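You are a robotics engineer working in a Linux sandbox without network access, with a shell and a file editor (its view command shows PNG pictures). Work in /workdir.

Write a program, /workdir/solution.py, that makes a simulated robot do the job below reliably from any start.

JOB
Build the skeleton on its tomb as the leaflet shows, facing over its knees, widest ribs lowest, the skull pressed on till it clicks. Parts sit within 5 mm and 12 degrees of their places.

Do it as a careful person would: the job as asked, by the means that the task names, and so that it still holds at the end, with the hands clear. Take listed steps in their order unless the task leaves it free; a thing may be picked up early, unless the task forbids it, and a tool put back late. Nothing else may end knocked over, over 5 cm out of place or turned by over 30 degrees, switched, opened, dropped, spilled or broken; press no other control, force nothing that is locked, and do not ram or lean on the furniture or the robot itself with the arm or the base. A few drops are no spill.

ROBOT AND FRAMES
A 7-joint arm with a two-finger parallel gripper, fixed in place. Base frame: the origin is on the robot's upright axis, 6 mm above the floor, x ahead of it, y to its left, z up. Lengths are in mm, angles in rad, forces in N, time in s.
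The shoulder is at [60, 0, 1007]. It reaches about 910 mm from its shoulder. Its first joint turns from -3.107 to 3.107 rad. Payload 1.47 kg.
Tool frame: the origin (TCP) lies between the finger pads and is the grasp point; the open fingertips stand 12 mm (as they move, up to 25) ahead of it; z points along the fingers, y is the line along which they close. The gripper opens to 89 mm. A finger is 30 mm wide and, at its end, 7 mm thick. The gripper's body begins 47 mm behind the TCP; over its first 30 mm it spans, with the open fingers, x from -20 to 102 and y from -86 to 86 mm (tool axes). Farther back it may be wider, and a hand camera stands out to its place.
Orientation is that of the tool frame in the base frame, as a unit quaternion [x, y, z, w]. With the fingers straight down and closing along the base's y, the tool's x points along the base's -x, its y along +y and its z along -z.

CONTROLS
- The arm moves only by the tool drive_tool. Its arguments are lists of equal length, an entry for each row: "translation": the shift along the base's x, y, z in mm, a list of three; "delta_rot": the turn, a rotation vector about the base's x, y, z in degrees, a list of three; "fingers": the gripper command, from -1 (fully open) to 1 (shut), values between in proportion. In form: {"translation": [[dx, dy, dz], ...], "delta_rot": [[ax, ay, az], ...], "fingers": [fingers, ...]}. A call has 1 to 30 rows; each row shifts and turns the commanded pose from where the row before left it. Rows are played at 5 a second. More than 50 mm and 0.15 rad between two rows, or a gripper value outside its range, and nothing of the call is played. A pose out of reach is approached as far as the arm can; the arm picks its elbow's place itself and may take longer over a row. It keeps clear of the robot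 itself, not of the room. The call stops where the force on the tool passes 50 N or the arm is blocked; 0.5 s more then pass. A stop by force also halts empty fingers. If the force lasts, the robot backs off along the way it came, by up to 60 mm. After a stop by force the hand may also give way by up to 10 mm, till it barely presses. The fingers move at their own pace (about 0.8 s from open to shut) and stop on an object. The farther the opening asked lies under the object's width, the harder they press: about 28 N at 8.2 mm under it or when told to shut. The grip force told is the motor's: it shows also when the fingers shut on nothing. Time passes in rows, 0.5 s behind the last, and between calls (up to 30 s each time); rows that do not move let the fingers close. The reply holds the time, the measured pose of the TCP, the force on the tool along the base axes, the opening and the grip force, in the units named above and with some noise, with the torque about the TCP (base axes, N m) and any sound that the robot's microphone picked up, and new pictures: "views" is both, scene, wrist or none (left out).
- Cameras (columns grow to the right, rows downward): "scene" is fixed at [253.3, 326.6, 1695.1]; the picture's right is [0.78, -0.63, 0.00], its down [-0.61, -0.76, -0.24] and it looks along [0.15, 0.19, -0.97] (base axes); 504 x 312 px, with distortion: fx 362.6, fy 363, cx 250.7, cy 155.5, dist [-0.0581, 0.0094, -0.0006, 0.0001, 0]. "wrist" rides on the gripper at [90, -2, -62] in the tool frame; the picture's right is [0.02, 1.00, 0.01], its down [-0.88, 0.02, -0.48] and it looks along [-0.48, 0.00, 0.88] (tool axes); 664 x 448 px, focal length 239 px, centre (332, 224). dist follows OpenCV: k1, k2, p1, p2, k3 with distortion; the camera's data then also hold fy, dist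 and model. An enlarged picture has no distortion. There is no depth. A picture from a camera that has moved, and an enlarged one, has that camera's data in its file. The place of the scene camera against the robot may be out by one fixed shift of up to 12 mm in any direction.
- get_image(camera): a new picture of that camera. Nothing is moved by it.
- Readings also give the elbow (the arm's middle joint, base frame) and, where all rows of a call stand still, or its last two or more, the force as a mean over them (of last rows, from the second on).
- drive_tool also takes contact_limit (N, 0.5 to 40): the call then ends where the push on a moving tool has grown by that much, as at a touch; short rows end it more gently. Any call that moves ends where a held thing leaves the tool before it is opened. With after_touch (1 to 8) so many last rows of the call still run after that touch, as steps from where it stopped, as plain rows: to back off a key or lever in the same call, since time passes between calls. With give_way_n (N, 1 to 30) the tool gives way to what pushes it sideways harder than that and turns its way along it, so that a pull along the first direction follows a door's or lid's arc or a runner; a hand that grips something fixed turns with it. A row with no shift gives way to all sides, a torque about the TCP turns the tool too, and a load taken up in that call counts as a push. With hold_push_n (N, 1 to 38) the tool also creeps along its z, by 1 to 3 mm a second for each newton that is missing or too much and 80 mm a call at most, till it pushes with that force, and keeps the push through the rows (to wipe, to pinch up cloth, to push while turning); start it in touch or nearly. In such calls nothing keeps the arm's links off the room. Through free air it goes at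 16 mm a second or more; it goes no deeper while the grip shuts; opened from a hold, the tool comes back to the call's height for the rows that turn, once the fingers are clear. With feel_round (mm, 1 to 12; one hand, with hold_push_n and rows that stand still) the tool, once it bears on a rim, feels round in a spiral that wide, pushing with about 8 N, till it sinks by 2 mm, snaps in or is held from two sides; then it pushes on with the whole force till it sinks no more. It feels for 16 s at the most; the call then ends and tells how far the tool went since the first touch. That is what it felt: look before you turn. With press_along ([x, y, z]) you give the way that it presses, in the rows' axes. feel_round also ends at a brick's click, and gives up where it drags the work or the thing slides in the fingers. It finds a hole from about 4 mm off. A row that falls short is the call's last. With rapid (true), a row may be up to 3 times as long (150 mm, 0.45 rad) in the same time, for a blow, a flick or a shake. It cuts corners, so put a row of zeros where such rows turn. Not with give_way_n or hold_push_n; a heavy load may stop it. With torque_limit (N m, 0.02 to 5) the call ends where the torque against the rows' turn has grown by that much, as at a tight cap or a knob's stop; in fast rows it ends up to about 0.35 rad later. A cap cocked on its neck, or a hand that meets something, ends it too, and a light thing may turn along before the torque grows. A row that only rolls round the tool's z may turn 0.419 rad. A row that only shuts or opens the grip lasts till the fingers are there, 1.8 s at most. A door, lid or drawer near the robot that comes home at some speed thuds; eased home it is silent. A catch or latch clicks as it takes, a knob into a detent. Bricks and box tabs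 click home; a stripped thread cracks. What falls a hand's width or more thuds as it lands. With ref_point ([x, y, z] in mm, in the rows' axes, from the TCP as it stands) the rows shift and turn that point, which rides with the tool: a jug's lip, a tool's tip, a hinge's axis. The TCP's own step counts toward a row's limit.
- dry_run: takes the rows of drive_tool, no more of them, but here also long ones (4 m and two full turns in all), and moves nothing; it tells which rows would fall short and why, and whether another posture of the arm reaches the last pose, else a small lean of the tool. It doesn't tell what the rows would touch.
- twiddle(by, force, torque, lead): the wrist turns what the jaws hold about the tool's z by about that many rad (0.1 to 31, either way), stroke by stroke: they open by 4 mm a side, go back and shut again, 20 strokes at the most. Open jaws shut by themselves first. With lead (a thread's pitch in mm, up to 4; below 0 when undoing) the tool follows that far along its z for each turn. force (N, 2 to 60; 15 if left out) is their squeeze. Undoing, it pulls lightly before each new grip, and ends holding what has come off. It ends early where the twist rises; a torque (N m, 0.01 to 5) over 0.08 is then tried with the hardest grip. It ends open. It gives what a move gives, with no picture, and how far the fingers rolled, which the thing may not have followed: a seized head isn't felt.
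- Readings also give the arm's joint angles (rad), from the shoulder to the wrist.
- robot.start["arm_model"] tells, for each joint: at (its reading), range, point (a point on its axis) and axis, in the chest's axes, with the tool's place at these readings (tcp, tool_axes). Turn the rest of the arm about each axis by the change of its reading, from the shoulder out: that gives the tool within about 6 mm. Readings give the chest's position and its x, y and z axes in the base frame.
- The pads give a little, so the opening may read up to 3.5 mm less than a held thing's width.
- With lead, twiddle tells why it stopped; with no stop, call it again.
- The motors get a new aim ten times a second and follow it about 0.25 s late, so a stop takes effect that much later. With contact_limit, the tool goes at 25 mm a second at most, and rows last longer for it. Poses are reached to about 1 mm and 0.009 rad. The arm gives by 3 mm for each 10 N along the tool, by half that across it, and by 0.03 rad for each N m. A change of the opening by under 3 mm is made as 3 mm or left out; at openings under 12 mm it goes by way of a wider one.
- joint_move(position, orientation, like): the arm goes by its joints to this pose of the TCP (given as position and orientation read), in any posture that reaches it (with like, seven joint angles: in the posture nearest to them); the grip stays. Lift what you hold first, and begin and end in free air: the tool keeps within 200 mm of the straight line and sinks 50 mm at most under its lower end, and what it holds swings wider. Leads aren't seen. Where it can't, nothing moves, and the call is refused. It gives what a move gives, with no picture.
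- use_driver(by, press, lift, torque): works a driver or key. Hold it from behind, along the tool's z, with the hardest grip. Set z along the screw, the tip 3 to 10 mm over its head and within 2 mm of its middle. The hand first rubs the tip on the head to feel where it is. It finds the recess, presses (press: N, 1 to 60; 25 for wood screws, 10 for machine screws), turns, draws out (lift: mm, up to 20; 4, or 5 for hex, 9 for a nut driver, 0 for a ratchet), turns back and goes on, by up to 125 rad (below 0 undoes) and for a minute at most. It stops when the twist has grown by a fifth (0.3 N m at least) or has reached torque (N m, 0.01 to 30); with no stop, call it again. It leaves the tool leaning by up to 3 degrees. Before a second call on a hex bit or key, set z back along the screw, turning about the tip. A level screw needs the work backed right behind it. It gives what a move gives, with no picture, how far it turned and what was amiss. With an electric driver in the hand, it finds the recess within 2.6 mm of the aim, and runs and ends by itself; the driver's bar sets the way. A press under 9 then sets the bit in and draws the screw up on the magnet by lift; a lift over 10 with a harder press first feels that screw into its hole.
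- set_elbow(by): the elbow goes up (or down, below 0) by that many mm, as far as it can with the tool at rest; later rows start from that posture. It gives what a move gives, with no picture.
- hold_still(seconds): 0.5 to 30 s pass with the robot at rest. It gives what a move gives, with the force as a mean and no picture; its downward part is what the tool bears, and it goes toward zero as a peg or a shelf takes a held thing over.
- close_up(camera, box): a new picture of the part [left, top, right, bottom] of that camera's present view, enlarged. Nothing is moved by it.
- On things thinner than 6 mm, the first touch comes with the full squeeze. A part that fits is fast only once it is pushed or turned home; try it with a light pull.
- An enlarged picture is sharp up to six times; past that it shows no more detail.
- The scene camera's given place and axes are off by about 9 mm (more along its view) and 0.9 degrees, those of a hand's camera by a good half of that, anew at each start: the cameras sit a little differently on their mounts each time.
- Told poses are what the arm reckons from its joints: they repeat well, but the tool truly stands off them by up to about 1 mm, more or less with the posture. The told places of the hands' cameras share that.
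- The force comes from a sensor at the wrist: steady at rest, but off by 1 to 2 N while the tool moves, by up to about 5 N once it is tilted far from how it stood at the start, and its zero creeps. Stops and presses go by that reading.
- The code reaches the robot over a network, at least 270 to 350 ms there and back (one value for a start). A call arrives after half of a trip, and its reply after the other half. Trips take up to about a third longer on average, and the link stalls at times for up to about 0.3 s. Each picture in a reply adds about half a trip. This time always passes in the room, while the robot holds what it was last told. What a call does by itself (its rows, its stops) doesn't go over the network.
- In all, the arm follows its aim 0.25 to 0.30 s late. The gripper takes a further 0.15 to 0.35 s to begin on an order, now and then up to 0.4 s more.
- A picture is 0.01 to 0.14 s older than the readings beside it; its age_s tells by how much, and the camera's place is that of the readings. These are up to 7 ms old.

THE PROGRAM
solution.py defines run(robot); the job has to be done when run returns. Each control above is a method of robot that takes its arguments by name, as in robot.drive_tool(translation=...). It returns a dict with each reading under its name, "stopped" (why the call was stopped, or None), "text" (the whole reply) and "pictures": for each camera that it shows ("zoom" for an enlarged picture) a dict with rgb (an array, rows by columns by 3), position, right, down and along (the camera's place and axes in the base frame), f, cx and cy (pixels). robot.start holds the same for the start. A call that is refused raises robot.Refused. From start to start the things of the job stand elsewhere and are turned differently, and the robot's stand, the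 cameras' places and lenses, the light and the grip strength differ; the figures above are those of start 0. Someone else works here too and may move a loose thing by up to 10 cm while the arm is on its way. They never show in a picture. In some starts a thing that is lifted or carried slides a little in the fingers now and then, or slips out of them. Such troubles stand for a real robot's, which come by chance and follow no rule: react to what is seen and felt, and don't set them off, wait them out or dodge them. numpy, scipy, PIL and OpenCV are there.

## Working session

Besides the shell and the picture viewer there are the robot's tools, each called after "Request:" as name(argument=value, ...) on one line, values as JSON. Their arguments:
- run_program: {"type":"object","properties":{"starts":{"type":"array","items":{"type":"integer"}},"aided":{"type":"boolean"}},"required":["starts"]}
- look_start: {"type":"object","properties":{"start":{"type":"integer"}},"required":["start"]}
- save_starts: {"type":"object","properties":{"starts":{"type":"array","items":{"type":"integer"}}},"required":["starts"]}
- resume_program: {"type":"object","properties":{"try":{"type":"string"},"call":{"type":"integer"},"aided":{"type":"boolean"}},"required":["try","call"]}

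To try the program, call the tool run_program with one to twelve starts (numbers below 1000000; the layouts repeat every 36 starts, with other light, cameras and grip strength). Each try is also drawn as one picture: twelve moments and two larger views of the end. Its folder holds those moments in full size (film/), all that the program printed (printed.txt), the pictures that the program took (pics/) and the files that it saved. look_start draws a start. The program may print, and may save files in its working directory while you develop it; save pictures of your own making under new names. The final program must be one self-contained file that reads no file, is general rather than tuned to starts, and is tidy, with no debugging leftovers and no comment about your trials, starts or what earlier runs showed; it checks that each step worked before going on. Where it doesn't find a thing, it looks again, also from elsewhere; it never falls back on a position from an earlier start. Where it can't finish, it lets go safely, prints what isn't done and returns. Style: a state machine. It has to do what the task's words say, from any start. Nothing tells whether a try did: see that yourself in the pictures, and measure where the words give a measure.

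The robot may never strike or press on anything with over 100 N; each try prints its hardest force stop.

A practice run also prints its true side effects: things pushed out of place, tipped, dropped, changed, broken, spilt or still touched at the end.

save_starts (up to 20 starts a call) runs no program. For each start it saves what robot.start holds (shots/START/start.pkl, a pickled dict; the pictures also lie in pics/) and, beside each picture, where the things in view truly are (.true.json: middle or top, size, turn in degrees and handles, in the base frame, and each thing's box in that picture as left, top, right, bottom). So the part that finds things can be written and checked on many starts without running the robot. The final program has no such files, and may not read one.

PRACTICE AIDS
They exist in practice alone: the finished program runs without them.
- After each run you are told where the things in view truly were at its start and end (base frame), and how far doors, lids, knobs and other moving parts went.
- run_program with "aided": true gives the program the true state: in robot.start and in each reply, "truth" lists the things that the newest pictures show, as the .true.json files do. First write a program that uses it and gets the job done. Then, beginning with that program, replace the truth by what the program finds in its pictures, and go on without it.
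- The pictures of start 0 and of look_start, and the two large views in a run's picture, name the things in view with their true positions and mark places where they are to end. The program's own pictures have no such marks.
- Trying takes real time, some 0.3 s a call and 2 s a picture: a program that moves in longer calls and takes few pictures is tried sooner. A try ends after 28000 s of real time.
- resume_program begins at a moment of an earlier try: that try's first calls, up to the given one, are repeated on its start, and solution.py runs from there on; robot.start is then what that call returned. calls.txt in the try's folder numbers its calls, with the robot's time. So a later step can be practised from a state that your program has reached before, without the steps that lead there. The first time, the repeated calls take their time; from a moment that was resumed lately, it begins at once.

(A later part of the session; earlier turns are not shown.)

```bash
cd /workdir && cat runs/051_start110/log.txt | cut -c1-220 | head -200
```

```text
[0s c0] SURVEY step 0
     travel [ 254.  398. 1093.] -> [ 473.  378. 1042.] lean 30 () want [ 0.74 -0.08  0.    2.11 -0.    0.58  0.  ] got [ 0.78 -0.07 -0.04  2.11 -0.02  0.58  0.01] c4
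     travel [ 473.  378. 1042.] -> [ 569.  180. 1042.] lean 30 () want [ 0.34 -0.14  0.    2.19 -0.    0.57  0.  ] got [ 0.34 -0.14  0.    2.18  0.    0.58 -0.  ] c8
     travel [ 570.  180. 1042.] -> [ 415.  184. 1042.] lean 10 () want [ 0.58 -0.28  0.    2.13 -0.18  1.29  1.54] got [ 0.53 -0.29  0.04  2.13 -0.17  1.28  1.53] c12
     travel [ 415.  184. 1041.] -> [ 355.  299. 1042.] lean 0 () want [ 0.79 -0.2   0.    2.04  0.    1.3   2.09] got [ 0.77 -0.2   0.02  2.04  0.    1.3   2.09] c16
     travel [ 355.  299. 1042.] -> [ 346.  280. 1042.] lean 30 () want [ 0.78 -0.65  0.    2.6  -0.    0.67  0.  ] got [ 0.77 -0.65  0.01  2.6   0.01  0.68 -0.01] c20
     travel [ 345.  280. 1042.] -> [ 275.  517. 1042.] lean 30 () want [ 1.18 -0.08  0.    2.11 -0.    0.58  0.  ] got [ 1.11 -0.08  0.06  2.12  0.01  0.58 -0.01] c24
     travel [ 275.  517. 1042.] -> [ 248.  376. 1042.] lean 10 () want [ 1.01 -0.19  0.    2.04  0.18  1.32 -1.71] got [ 1.01 -0.19  0.    2.04  0.18  1.32 -1.71] c28
     travel [ 248.  376. 1042.] -> [ 444.  351. 1042.] lean 20 () want [ 0.6   0.27  0.    1.49  0.31  1.55 -2.09] got [ 0.57  0.27  0.03  1.49  0.3   1.55 -2.09] c32
     travel [ 444.  350. 1042.] -> [ 606.  289. 1034.] lean 30 () want [ 0.49  0.12  0.    1.91 -0.01  0.59  0.01] got [ 0.58  0.12 -0.1   1.91  0.01  0.59  0.  ] c36
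     travel [ 606.  289. 1034.] -> [ 735.   75. 1034.] lean 30 () want [ 0.11  0.33  0.    1.63 -0.    0.66  0.01] got [ 0.11  0.33 -0.    1.63 -0.    0.66  0.  ] c40
     travel [ 736.   74. 1034.] -> [ 506.  540. 1025.] lean 50 () want [ 1.13  0.74  0.    1.05 -0.89  1.37  1.68] got [ 1.15  0.74 -0.02  1.04 -0.87  1.37  1.68] c44
   fit#1 find_tomb tomb 0.89 d [-0.3 -0.1 -0.5] r [ 0.   0.  -0.1] s 1.0346
     travel [ 506.  540. 1026.] -> [ 344.  434. 1026.] lean 30 () want [ 0.99 -0.2   0.    2.29 -0.01  0.53  0.01] got [ 0.98 -0.2   0.01  2.29 -0.01  0.53  0.01] c49
     travel [ 344.  434. 1026.] -> [ 597.  425. 1046.] lean 10 () want [ 0.67  0.67  0.    0.91 -0.    1.38  0.01] got [ 0.68  0.68 -0.03  0.9   0.02  1.39 -0.  ] c54
   fit#2 find_holder arm 0.90 d [-0.9  1.5  0. ] r [1.7 2.3 0.1] 
   fit#3 find_holder leg 0.45 d [0.8 0.4 1.3] r [-1.3 -1.2  1.4] 
   fit#4 find_holder leg 0.45 d [-2.   0.3  1.5] r [-10.2   2.4   0.9] 
   fit#5 find_holder leg 0.90 d [-1.5  1.3 -0.5] r [ 2.7 -2.1 -0.4] 
   fit#6 find_holder leg 0.94 d [-1.3 -0.3 -3. ] r [2.2 2.5 0.4] 
   fit#7 find_holder arm 0.97 d [ 0.3 -0.1 -0.8] r [ 1.5  2.5 -0.1] 
     travel [ 597.  426. 1046.] -> [ 383.  310. 1026.] lean 30 () want [ 0.77 -0.45  0.    2.51 -0.01  0.56  0.01] got [ 0.73 -0.45  0.03  2.5   0.01  0.57  0.  ] c59
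     travel [ 383.  310. 1026.] -> [ 677.  308. 1046.] lean 10 () want [ 0.46  0.7   0.    0.86 -0.    1.4   0.  ] got [ 0.47  0.7  -0.01  0.87  0.01  1.4  -0.  ] c64
     travel [ 677.  308. 1046.] -> [ 153.  369. 1046.] lean 10 () want [ 1.25 -0.23  0.    2.04  0.12  1.47 -2.43] got [ 1.21 -0.23  0.04  2.03  0.12  1.47 -2.44] c68
   spot [415.8 336.1 729.3] skull 0.82 [414.2 331.6 729.6] yaw -156 lean 0
     travel [ 152.  369. 1047.] -> [ 293.  263. 1026.] lean 30 () want [ 0.85 -0.85  0.    2.75 -0.01  0.72  0.02] got [ 0.84 -0.85  0.01  2.75  0.01  0.72  0.  ] c72
   spot [323.8 292.1 729.3] pelvis 0.94 [323.7 294.1 729.3] yaw 95 lean 0
     travel [ 293.  263. 1026.] -> [ 318.  678. 1026.] lean 30 () want [ 1.21  0.5   0.    1.39 -0.    0.72  0.01] got [ 1.19  0.5   0.02  1.39 -0.02  0.72  0.01] c77
   spot [335.8 716.1 729.3] narrow rib ring 0.30 [350.3 715.4 729.3] yaw -112 lean 0
     travel [ 318.  678. 1027.] -> [ 504.  169. 1026.] lean 30 () want [ 0.36 -0.35  0.    2.43 -0.01  0.54  0.01] got [ 0.37 -0.35 -0.01  2.43 -0.01  0.54  0.01] c81
   spot [543.8 180.1 729.3] middle rib ring 0.93 [544.  181.  729.4] yaw 51 lean 0
   spot [483.8 292.1 729.3] vertebra 0.82 [485.5 290.7 729.3] yaw 103 lean 0
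     travel [ 504.  168. 1026.] -> [ 381.  157. 1026.] lean 30 () want [ 0.46 -0.83  0.    2.74 -0.01  0.71  0.02] got [ 0.45 -0.83  0.01  2.74  0.    0.71  0.01] c86
   spot [419.8 172.1 729.3] narrow rib ring 0.93 [416.8 170.8 729.4] yaw 141 lean 0
   spot [495.8 100.1 729.3] wide rib ring 0.94 [496.7  99.5 729.4] yaw -108 lean 0
   spot [379.8 208.1 729.3] vertebra 0.81 [379.4 208.4 729.3] yaw 41 lean 0
     travel [ 381.  157. 1027.] -> [ 523.  566. 1026.] lean 30 () want [ 0.89  0.52  0.    1.36 -0.    0.73  0.01] got [ 0.88  0.52  0.01  1.36 -0.02  0.73  0.02] c93
   spot [551.8 596.1 729.3] shoulder bone 0.31 [539.5 602.1 729.3] yaw 126 lean 0
     travel [ 523.  566. 1027.] -> [ 303.  726. 1026.] lean 30 () want [ 1.25  0.68  0.    1.11 -0.    0.83  0.01] got [ 1.23  0.68  0.02  1.11 -0.02  0.83  0.02] c97
   spot [319.8 764.1 729.3] shoulder bone 0.15 [330.9 734.  729.3] yaw 65 lean 0
     travel [ 303.  725. 1026.] -> [ 699.  233. 1026.] lean 30 () want [ 0.35  0.34  0.    1.64 -0.    0.64  0.01] got [ 0.34  0.34  0.02  1.64 -0.01  0.64  0.01] c101
   spot [739.8 244.1 729.3] shoulder bone 0.97 [707.6 232.8 729.3] yaw 23 lean 0
   cpu 30.4
[179s c102] CHOOSE step 0
   cpu 13.7
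   plan leg w 11.7 mid [ 5.   0.  21.3] lean 2/5 sw 0.0/1.1 aside 15 to 0 cost 7.20 x [-0.   1.  -0.1]
[179s c102] APPROACH step 0
     travel [ 700.  233. 1026.] -> [352. 389. 885.] lean 2 (0.0,) want [ 0.93  0.17  0.    2.07 -0.    0.92 -0.1 ] got [ 0.9   0.17  0.03  2.07 -0.01  0.93 -0.09] c105
   fit#8 measure_loose leg 0.99 d [-0.1 -0.2  0. ] r [-0.3  0.4  0.5] 
[199s c106] GRIP step 0
   drive True err [ 0.7 -0.7 -0.3] F [0.2 0.1 0. ] op 22.9
   drive True err [ 0.6 -0.6 -0.2] F [-0.   0.2  0.2] op 11.5
[215s c113] CARRY step 0
     travel [352. 386. 851.] -> [689. 351. 857.] lean 5 (1.1,) want [ 0.11  1.22  1.1   0.83 -1.03  1.41 -2.74] got [ 0.15  1.17  0.93  0.83 -0.88  1.36 -2.78] c124
[236s c124] AIM step 0
   fit#9 fitted leg 0.95 d [ 0.1  1.  -0.9] r [ 0.5 -0.   0.1] 
   fit#10 fitted leg 0.94 d [ 0.2  1.  -1.1] r [ 0.5 -0.   0.1] 
   fit#11 measure_box tomb 0.84 d [-0.8 -0.6  0. ] r [ 0.   0.  -0.1] 
[236s c126] INSERT step 0
   fit#12 fitted leg 0.98 d [ 0.2  0.  -0.2] r [ 0.2 -0.   0.1] 
   fit#13 fitted leg 0.98 d [ 0.2  0.  -0.3] r [0.2 0.  0.1] 
   drive True err [-0.2 -0.6 -0.2] F [ 0.5  1.9 -0.5] op 11.5
   fit#14 fitted leg 0.87 d [ 0.1  0.  -0.1] r [-0.1 -0.  -0.1] 
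   fit#15 fitted leg 0.87 d [ 0.1  0.  -0.1] r [-0.1  0.  -0.1] 
   drive True err [-0.1 -0.6  0.6] F [-0.1  1.1  2.3] op 11.5
[247s c133] RELEASE step 0
   drive True err [-0.3 -0.6 -0.5] F [-0.   0.3  0.6] op 18.5
   fit#16 see_place leg 0.99 d [ 0.3  0.3 -0.1] r [ 0.2 -0.1  0.1] 
   fit#17 see_place leg 0.99 d [ 0.2  0.7 -0.2] r [ 1.9  0.8 -5. ] 
   fit#18 see_place leg 0.98 d [ 0.4 -0.1 -0. ] r [-2.6 -1.1  5.2] 
   fit#19 see_place leg 0.99 d [ 0.2  0.3 -0.1] r [ 1.7 -3.7  0.1] 
   fit#20 see_place leg 0.99 d [ 0.2  0.3 -0.1] r [ 1.4 -3.9 -4.9] 
   fit#21 see_place leg 0.98 d [ 0.4 -0.1  0. ] r [-0.7 -4.6  5.2] 
   fit#22 see_place leg 0.99 d [ 0.3  0.3 -0.2] r [-1.5  3.5  0.1] 
   fit#23 see_place leg 0.99 d [ 0.2  0.7 -0.3] r [ 0.5  4.4 -4.9] 
   fit#24 see_place leg 0.98 d [ 0.4 -0.1 -0.1] r [-4.4  2.4  5.1] 
   fit#25 see_place leg 0.99 d [ 0.2  0.3 -5. ] r [ 0.  -0.   0.1] 
   fit#26 see_place leg 0.98 d [ 0.   0.6 -4.9] r [ 1.8  1.  -5. ] 
   fit#27 see_place leg 0.99 d [ 0.2  0.3 -5. ] r [0.2 0.1 5.1] 
   fit#28 see_place leg 0.99 d [ 0.2  0.3 -4.9] r [ 1.7 -3.6  0.1] 
   fit#29 see_place leg 0.99 d [-0.   0.6 -4.8] r [ 3.3 -2.7 -5. ] 
   fit#30 see_place leg 0.98 d [ 0.3 -0.1 -4.8] r [-0.8 -4.5  5.3] 
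   fit#31 see_place leg 0.68 d [ 1.5  0.8 -5. ] r [ 1.7 -5.1 -0.4] 
   fit#32 see_place leg 0.69 d [ 1.3  1.2 -4.9] r [ 4.6 -4.  -5.1] 
   fit#33 see_place leg 0.68 d [ 1.8 -0.1 -4.8] r [-5.1 -7.7  4. ] 
[252s c136] CHOOSE step 1
   plan leg w 11.8 mid [ 0.   0.  21.7] lean 4/5 sw 0.0/1.1 aside 0 to 1 cost 4.22 x [ 0.   1.  -0.1]
[252s c136] APPROACH step 1
     travel [670. 340. 885.] -> [313. 422. 884.] lean 4 (0.0,) want [ 1.03  0.22  0.    2.   -0.    1.   -0.01] got [ 0.99  0.22  0.04  2.   -0.02  0.99  0.  ] c139
   fit#34 measure_loose leg 0.97 d [ 1.2 -2.3  0.1] r [ 0.9 -0.  -0.1] 
[264s c140] GRIP step 1
   drive True err [ 0.3 -0.3  0.1] F [0.1 0.1 1.3] op 22.5
   drive True err [ 0.2 -0.3  0.1] F [ 0.  -0.1  0.8] op 11.1
[280s c147] CARRY step 1
     travel [312. 416. 850.] -> [688. 302. 858.] lean 5 (1.1,) want [-0.08  1.14  1.1   1.07 -1.    1.33 -2.73] got [-0.03  1.05  0.93  1.09 -0.83  1.26 -2.78] c159
[304s c159] AIM step 1
   fit#35 fitted leg 0.86 d [ 0.3  0.4 -1.4] r [0.2 0.  0.2] 
   fit#36 fitted leg 0.87 d [ 0.4  0.4 -1.6] r [0.2 0.  0.2] 
   fit#37 measure_box tomb 0.89 d [-0.   0.3  0. ] r [0.  0.  0.1] 
[304s c161] INSERT step 1
   fit#38 fitted leg 0.85 d [ 0.   0.  -0.1] r [-0.1  0.  -0.2] 
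   fit#39 fitted leg 0.84 d [ 0.7  0.1 -1.6] r [-0.3  0.  -1. ] 
   drive True err [0.8 0.4 0.9] F [2.4 0.7 0.6] op 11.1
   fit#40 fitted leg 0.84 d [ 0.6 -0.  -1.5] r [0.2 0.  0.1] 
   fit#41 fitted leg 0.85 d [ 0.9 -0.  -1.9] r [0.2 0.  0.2] 
   drive True err [0.9 0.6 1.4] F [2.9 0.8 1.1] op 11.1
[315s c168] RELEASE step 1
   drive True err [-0.1  1.   0.5] F [0.2 0.2 0.1] op 18.5
   fit#42 see_place leg 0.96 d [0.3 0.4 0.1] r [1.1 0.8 0.1] 
   fit#43 see_place leg 0.52 d [0.8 0.4 0.1] r [ 1.2 -2.6  0.1] 
   fit#44 see_place leg 0.96 d [0.3 0.4 0.1] r [1.3 0.8 5.1] 
   fit#45 see_place leg 0.97 d [0.3 0.4 0.2] r [ 2.7 -2.8  0. ] 
   fit#46 see_place leg 0.51 d [-0.1 -0.3  0.2] r [-1.8 -0.   0.7] 
   fit#47 see_place leg 0.95 d [ 0.6 -0.3  0.2] r [-1.8 -4.8  5.4] 
   fit#48 see_place leg 0.97 d [0.3 0.4 0.1] r [-0.6  4.4  0.1] 
   fit#49 see_place leg 0.53 d [0.6 0.6 0.1] r [1.  2.1 0.2] 
   fit#50 see_place leg 0.97 d [0.3 0.4 0.1] r [-0.5  4.4  5.1] 
   fit#51 see_place leg 0.96 d [ 0.3  0.1 -4.7] r [-0.8 -0.   0.1] 
   fit#52 see_place leg 0.53 d [ 0.6  0.5 -4.6] r [ 2.1 -2.  -0.5] 
   fit#53 see_place leg 0.80 d [ 0.7  0.2 -4.9] r [-0.  -1.8  5.1] 
   fit#54 see_place leg 0.96 d [ 0.3  0.1 -4.7] r [ 1.2 -3.5  0.1] 
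   fit#55 see_place leg 0.53 d [ 0.5  0.3 -4.4] r [ 2.8 -5.7  0. ] 
   fit#56 see_place leg 0.96 d [ 0.3  0.1 -4.7] r [ 1.2 -3.4  5.1] 
   fit#57 see_place leg 0.96 d [ 0.3  0.1 -4.7] r [-2.6  3.5  0.1] 
   fit#58 see_place leg 0.53 d [ 0.6  0.5 -4.6] r [ 0.4  1.5 -0.5] 
   fit#59 see_place leg 0.77 d [ 1.2  0.5 -5.1] r [-0.7 -1.7  5.1] 
[320s c171] CHOOSE step 2
   plan pelvis w 21.3 mid [-5.   0.  16.2] lean 35/35 sw 0.0/0.0 aside 43 to 2 cost 2.17 x [0.8 0.  0.6]
[320s c171] APPROACH step 2
     travel [684. 300. 885.] -> [327. 257. 805.] lean 35 (0.0,) want [ 0.6  -0.05  0.    2.71  1.32  0.54 -2.25] got [ 0.65 -0.05 -0.05  2.72  1.31  0.54 -2.24] c175
   fit#60 measure_loose pelvis 0.92 d [-0.2 -0.3  0.1] r [0. 0. 0.] 
[332s c176] GRIP step 2
   drive True err [ 0.3  0.1 -0.4] F [-0.1  0.4 -0.2] op 32.3
   drive True err [ 0.4  0.1 -0.4] F [-0.1  0.3 -0.1] op 22.1
[340s c179] CARRY step 2
     travel [324. 288. 780.] -> [651. 255. 957.] lean 35 (0.0,) want [ 0.2   0.75  0.    1.08  0.59  1.49 -1.91] got [ 0.23  0.74 -0.06  1.08  0.63  1.5  -1.93] c185
[353s c185] AIM step 2
   fit#61 fitted pelvis 0.92 d [ 0.6  0.5 -1. ] r [ 0.3 -0.2 -0. ] 
   fit#62 fitted pelvis 0.93 d [ 1.1  0.5 -1.3] r [ 0.3  0.2 -0. ] 
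   fit#63 measure_box tomb 0.98 d [0.4 0.2 0. ] r [ 0.   0.  -0.2] 
[353s c187] INSERT step 2
   fit#64 fitted pelvis 0.93 d [ 0.3  0.1 -0.2] r [-0.1  0.1 -0.1] 
   fit#65 fitted pelvis 0.93 d [ 0.5  0.1 -0.3] r [-0.1  0.2 -0. ] 
   drive True err [-0.2 -0.5 -0.7] F [-0.1  0.2 -0.3] op 22.1
   fit#66 fitted pelvis 0.93 d [ 0.1 -0.  -0. ] r [-0.   0.2 -0. ] 
   fit#67 fitted pelvis 0.93 d [ 0.1 -0.  -0. ] r [ 0.   0.2 -0. ] 
   drive True err [-0.  -0.5  1.5] F [-0.5  0.1  1.8] op 22.1
[369s c194] RELEASE step 2
   drive True err [ 0.2 -0.8  1.3] F [-0.   0.3  2.5] op 28.3
   fit#68 release pelvis 0.88 d [ 0.1 -0.8  1. ] r [-0.5 -0.3  0.1] 
[376s c197] CHOOSE step 3
   cpu 37.9
   plan vertebra w 21.3 mid [ 0.   0.  18.3] lean 5/5 sw 0.0/0.0 aside 15 to 3 cost 2.95 x [0.  1.  0.1]
[376s c197] APPROACH step 3
     travel [662. 228. 932.] -> [384. 204. 812.] lean 5 (0.0,) want [ 0.53  0.01  0.    2.54  0.15  0.62 -1.88] got [ 0.48  0.01  0.05  2.54  0.15  0.61 -1.88] c201
   fit#69 measure_loose vertebra 0.94 d [-0.1 -0.3  0.1] r [ 0.   0.  -0.4] 
[413s c202] GRIP step 3
   drive True err [ 0.4 -0.1  0.7] F [-0.1  0.4 -0. ] op 32.3
   drive True err [ 0.3 -0.1  0.7] F [-0.2  0.4  0.1] op 21.6
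[422s c205] CARRY step 3
     travel [380. 207. 778.] -> [623. 314. 955.] lean 5 (0.0,) want [ 0.54  0.65  0.    1.16 -0.09  1.34  1.7 ] got [ 0.55  0.65 -0.01  1.16 -0.09  1.34  1.7 ] c212
[439s c212] AIM step 3
   fit#70 fitted vertebra 0.97 d [ 0.7  0.3 -0.8] r [ 0.1 -0.2 -0.6] 
   fit#71 fitted vertebra 0.97 d [ 1.2  0.3 -1.2] r [ 0.   0.  -0.6] 
   fit#72 measure_box tomb 0.93 d [ 0.1 -0.5  0. ] r [0.  0.  0.2] 
[439s c214] INSERT step 3
   fit#73 fitted vertebra 0.97 d [ 0.3  0.  -0.3] r [-0.2 -0.   0. ] 
   fit#74 fitted vertebra 0.96 d [ 0.5  0.1 -0.5] r [-0.2  0.  -0. ] 
   drive True err [ 0.1 -0.3  0.4] F [-0.3  0.4  0. ] op 21.6
   fit#75 fitted vertebra 0.96 d [ 0.1 -0.  -0.1] r [ 0.1 -0.1 -0. ] 
   fit#76 fitted vertebra 0.96 d [ 0.2 -0.  -0.2] r [ 0.1 -0.1 -0. ] 
   drive True err [ 0.3 -0.1  1.2] F [0.1 0.2 0. ] op 21.6
[453s c221] RELEASE step 3
   drive True err [ 0.4 -0.1  1.4] F [0.  0.2 0.1] op 27.9
   fit#77 release vertebra 0.86 d [ 0.5  0.2 -0.4] r [ 0.1 -0.3 -0.2] 
[458s c224] CHOOSE step 4
   cpu 12.0
   plan vertebra w 21.3 mid [ 0.   0.  18.3] lean 5/5 sw 0.0/0.0 aside 15 to 4 cost 2.84 x [-0.9 -0.5  0.1]
[458s c224] APPROACH step 4
     travel [627. 307. 954.] -> [481. 295. 812.] lean 5 (0.0,) want [ 0.64  0.36  0.    2.06 -0.13  0.72  1.55] got [ 0.65  0.36 -0.01  2.06 -0.12  0.72  1.54] c227
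   fit#78 measure_loose vertebra 0.92 d [-0.4 -0.5  0.1] r [ 0.   0.  -0.2] 
[477s c228] GRIP step 4
   drive True err [ 0.1 -0.5 -0.2] F [-0.3  0.3  0.2] op 31.9
   drive True err [ 0.1 -0.5 -0.1] F [-0.3  0.2 -0.1] op 0.0
  !! Setback('the fingers did not close on the vertebra')
[484s c230] RECOVER step 4
   drive True err [ 0.1 -0.5 -0.1] F [-0.3  0.2 -0.1] op 0.0
   drive True err [ 0.1 -0.5 -0.1] F [-0.2  0.2 -0.1] op 30.0
[490s c233] SURVEY step 4
     travel [482. 294. 796.] -> [ 432.  419. 1042.] lean 30 () want [ 0.84 -0.08  0.    2.11 -0.    0.58  0.  ] got [ 0.86 -0.07 -0.02  2.11 -0.    0.58  0.  ] c236
     travel [ 431.  419. 1042.] -> [ 548.  232. 1042.] lean 30 () want [ 0.44 -0.14  0.    2.19 -0.    0.57  0.  ] got [ 0.44 -0.14  0.    2.18  0.    0.58 -0.  ] c240
     travel [ 548.  231. 1042.] -> [ 394.  220. 1042.] lean 10 () want [ 0.68 -0.28  0.    2.13 -0.18  1.29  1.54] got [ 0.64 -0.29  0.04  2.13 -0.17  1.28  1.53] c244
     travel [ 394.  220. 1042.] -> [ 322.  328. 1042.] lean 0 () want [ 0.9  -0.2   0.    2.04  0.    1.3   2.09] got [ 0.84 -0.2   0.05  2.04  0.01  1.31  2.08] c248
     travel [ 322.  328. 1042.] -> [ 315.  308. 1042.] lean 30 () want [ 0.88 -0.65  0.    2.6  -0.    0.67  0.  ] got [ 0.87 -0.65  0.01  2.6   0.01  0.67 -0.  ] c252
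     travel [ 315.  308. 1042.] -> [ 220.  537. 1042.] lean 30 () want [ 1.28 -0.08  0.    2.11 -0.    0.58  0.  ] got [ 1.23 -0.08  0.05  2.12  0.    0.58 -0.  ] c256
     travel [ 220.  536. 1042.] -> [ 208.  393. 1042.] lean 10 () want [ 1.12 -0.19  0.    2.04  0.18  1.32 -1.71] got [ 1.13 -0.2  -0.01  2.04  0.18  1.31 -1.71] c260
     travel [ 208.  393. 1042.] -> [ 405.  389. 1042.] lean 20 () want [ 0.7   0.27  0.    1.49  0.31  1.55 -2.1 ] got [ 0.69  0.27  0.02  1.49  0.3   1.55 -2.09] c264
     travel [ 405.  389. 1042.] -> [ 606.  289. 1026.] lean 30 () want [ 0.49  0.13  0.    1.92 -0.01  0.57  0.01] got [ 0.55  0.13 -0.07  1.92 -0.    0.57  0.01] c268
   fit#79 find_tomb tomb 0.98 d [-0.  -0.2  0. ] r [ 0.   0.  -0.1] 
     travel [ 606.  289. 1026.] -> [ 418.  169. 1018.] lean 50 () want [-0.01 -0.27  0.    2.35  0.9   1.33 -2.04] got [-0.02 -0.27  0.01  2.35  0.9   1.34 -2.05] c273
```

```bash
cd /workdir && wc -l src/*.py && cat src/60_survey.py
```

```text
     8 src/00_about.py
   116 src/10_geometry.py
   122 src/20_shapes.py
   173 src/22_kit.py
   120 src/25_hand.py
   243 src/30_vision.py
   243 src/35_search.py
   130 src/40_scene.py
   434 src/45_planner.py
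   168 src/50_arm.py
   168 src/60_survey.py
   442 src/70_builder.py
  2367 total
# ---------------------------------------------------------------- looking round

FOUND = 0.5  # the least score of a thing that counts as seen


def sits(seen, place):
    """Whether a bone is seen well enough, and near enough to its place."""
    return seen.score > 0.35 and alike(seen.pose, place.pose, 4.5, 11)


class Surveyor:
    """Looks the table over with the hand camera and brings the scene up to date."""

    # Bearing from the table's middle, distance from the shoulder, twist and tilt of the hand.
    ROUND = ((0, 560, 0, 30), (-23, 540, 0, 30), (-15, 400, -80, 10), (3, 420, -120, 0),
             (2, 400, 0, 30), (25, 560, 0, 30), (21, 420, 90, 10), (0, 520, 110, 20))

    def __init__(self, arm, scene):
        self.arm, self.scene = arm, scene
        self.rounds = 0
        self.idle_spots = np.zeros((0, 3))  # where a close look has found no bone

    def survey(self):
        scene = self.scene
        views = self.look_round()
        if scene.tomb is None:
            scene.middle[2] = table_level(views, scene.middle)
        scene.loose = [bone for bone in scene.loose if coverage(bone, views) > 0.5]
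        self.find_tomb(views)
        if self.rounds > 1 and scene.step < len(STEPS):
            self.find_in_place(STEPS[scene.step][0])
        self.find_holder(views)
        scene.chart_table(views)
        for level in (scene.table, scene.table + TOP * scene.scale)[:self.rounds]:
            self.find_bones(views, level, fallen=self.rounds > 1)
        scene.chart_clutter(views)

    def look_round(self):
        """Wide views from all round; each round takes them from somewhat other places."""
        arm, shoulder = self.arm, self.arm.model.shoulder
        middle = arm.model.bearing(self.scene.middle) + (0, 6, -6, 14, -14)[self.rounds % 5]
        arm.set_opening(arm.WIDEST)
        if not self.rounds:
            arm.drive(raised(arm.tool, max(shoulder[2] + 50 - arm.tool[2, 3], 0)))
        pictures, tools = [], []
        for offset, reach, twist, tilt in self.ROUND:
            bearing = np.clip(middle + offset, -98, 98)
            tool = hand_pose(shoulder + reach * heading(bearing) + 35 * UP, bearing + twist, tilt)
            if arm.model.solve(tool) is not None:
                arm.travel(tool)
                pictures.append(arm.robot.get_image(camera="wrist")["pictures"]["wrist"])
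                tools.append(arm.tool)
        if not self.rounds:
            arm.calibrate(pictures, tools)
        self.rounds += 1
        return [arm.view(picture) for picture in pictures]

    def observe(self, points, count, views=(), without=()):
        """Add enlarged views of some points, each from another side, till there are so many."""
        arm, views, middle = self.arm, list(views), (points.min(0) + points.max(0)) / 2
        planner = Planner(arm, self.scene, *without)
        while len(views) < count:
            eye = apply(arm.tool, arm.mount[:3, 3])
            if (views or unit(eye - middle)[2] < 0.88 or eye[2] < middle[2] + 250
                    or not planner.in_view(middle, arm.tool) or planner.hidden(middle, eye, 30)):
                lookout = planner.lookout(middle, [view.eye for view in views])
                if lookout is not None:
                    arm.set_opening(arm.WIDEST)
                    arm.travel(lookout)
            views.append(arm.look(points))
        return views

    def find_again(self, views, known, shape):
        """The pose of the tomb or the holder, taken to be the same way round as it was."""
        box = find_box(shape, views, self.scene.middle, [self.scene.scale], known)
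        about = known and abs(wrap(yaw_of(box.pose) - yaw_of(known.pose))) > 90
        return standing((*box.position[:2], self.scene.table), yaw_of(box.pose) + (180 if about else 0))

    def find_tomb(self, views):
        scene, known = self.scene, self.scene.tomb
        if known:
            tomb = scene.tomb = known.at(self.find_again(views, known, TOMB))
        else:
            tomb = scene.tomb = find_box(TOMB, views, scene.middle, np.arange(0.88, 1.13, 0.04))
        close = self.observe(tomb.skin(), 1 if known else 3, without=(tomb, *scene.placed))
        spread = (3, 3, 0, 0, 0, 2, 0) if known else (3, 3, 3, 0, 0, 2, 0.02)
        scene.tomb = fit(tomb, close, spread, 3.0, scene.points(tomb, clutter=False))
        if scene.tomb.score < FOUND:
            scene.tomb = known
            raise Setback("the tomb is not found")
        scene.middle[2] = scene.tomb.position[2]

    def see_place(self, step, views):
        """The best fit of a step's bone about its place. A limb droops in its socket, and may lean or stick high."""
        place, others = self.scene.place(step), self.scene.points(step, clutter=False)
        seats = [shift(z=height) @ turn(place.shape.tumbles_about, 3) @ turn("x", lean)
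                 for height in (0, 5) for lean in (0, 4, -4)] if place.shape.pegged else [np.eye(4)]
        guesses = [place.at(place.pose @ seat @ turn("z", yaw)) for seat in seats for yaw in (0, 5, -5)]
        fits = [fit(guess, views, (1, 1, 2, 3, 3, 3, 0), 4.0, others) for guess in guesses]
        return max(fits, key=lambda body: body.score - norm(rotation_between(place.pose, body.pose)) / 120)

    def find_in_place(self, kind):
        """A bone that has left the fingers may have dropped home. A limb that sits badly is taken anew."""
        scene = self.scene
        for step in scene.open_steps(kind) if kind in scene.missing() else ():
            place = scene.place(step)
            views = self.observe(place.skin(), 3, without=(scene.tomb, *scene.placed))
            seen = self.see_place(step, views)
            if seen.score > FOUND and coverage(seen, views) > 0.6:
                if alike(seen.pose, place.pose, 4.5 if kind.pegged else 6, 11):
                    scene.note_placed(step, seen)
                elif kind.pegged:
                    scene.loose.append(seen)
                return

    def find_holder(self, views):
        scene = self.scene
        holder = scene.holder = Body(HOLDER, self.find_again(views, scene.holder, HOLDER_BLOCK), scene.scale)
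        if not {LEG, ARM} & set(scene.missing()):
            return
        close = self.observe(holder.point(box_corners((-50, -100, 0), (50, 100, 120))), 2, without=(holder,))
        for either_way, offset in itertools.product((holder.pose, holder.pose @ turn("z", 180)), HOLDER_SOCKETS):
            mouth = either_way @ pose(offset * scene.scale)
            guesses = [Body(kind, mouth @ turn("z", yaw), scene.scale)
                       for kind in scene.missing() if kind.pegged for yaw in range(0, 360, 90)]
            if guesses and all(distance(mouth, bone.pose) > 15 for bone in scene.loose):
                limb = max(guesses, key=lambda guess: coverage(guess, close))
                limb = fit(limb, close, (1.5, 1.5, 0.7, 4, 4, 4, 0), 5.0, scene.points(clutter=False))
                if limb.score > FOUND and coverage(limb, close) > 0.6:
                    scene.loose.append(scene.as_gripped(limb))
                    holder.pose = either_way

    def find_bones(self, views, level, fallen):
        scene = self.scene
        chart, promise = scene.promising_spots(views, level)
        promise[(promise < 0.1) | (self.arm.model.reach(chart.grid) > 820)] = 0
        for _ in range(2 * len(scene.missing()) + 3):
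            if not scene.missing() or not promise.any():
                return
            spot = chart.peak(promise * np.where(chart.distances(self.idle_spots) < 50, 0.25, 1))
            bone = self.identify(spot, fallen)
            if bone.score > FOUND:
                scene.loose.append(bone)
                promise[chart.distances(bone.skin()) < 14] = 0
            else:
                promise[chart.distances([spot]) < 30] = 0
                self.idle_spots = np.r_[self.idle_spots, [spot]]

    def identify(self, spot, fallen):
        """The missing bone that is most like what lies at a spot."""
        scene = self.scene
        others = scene.points(clutter=False)
        radius = max(70, *(1.6 * kind.radius for kind in scene.missing())) if fallen else 45
        room = spot + np.c_[circle(8) * radius, np.full(8, 15)]

        def best(kinds, views):
            bones = [recognise(kind, views, spot, scene.scale, tipped, others)
                     for kind in kinds for tipped in {False, fallen}]
            return max(bones, key=lambda bone: bone.score - 0.15 * (bone.shape is VERTEBRA)
                       - 0.06 * (lean_of(bone.pose) > 0.01))

        views = self.observe(room, 3 if fallen else 1)
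        bone = best(scene.missing(), views)
        if len(views) == 1 and 0.4 < bone.score < (1.01 if bone.shape is SKULL else 0.7):
            bone = best(scene.missing(), self.observe(room, 3, views))
        return bone
```

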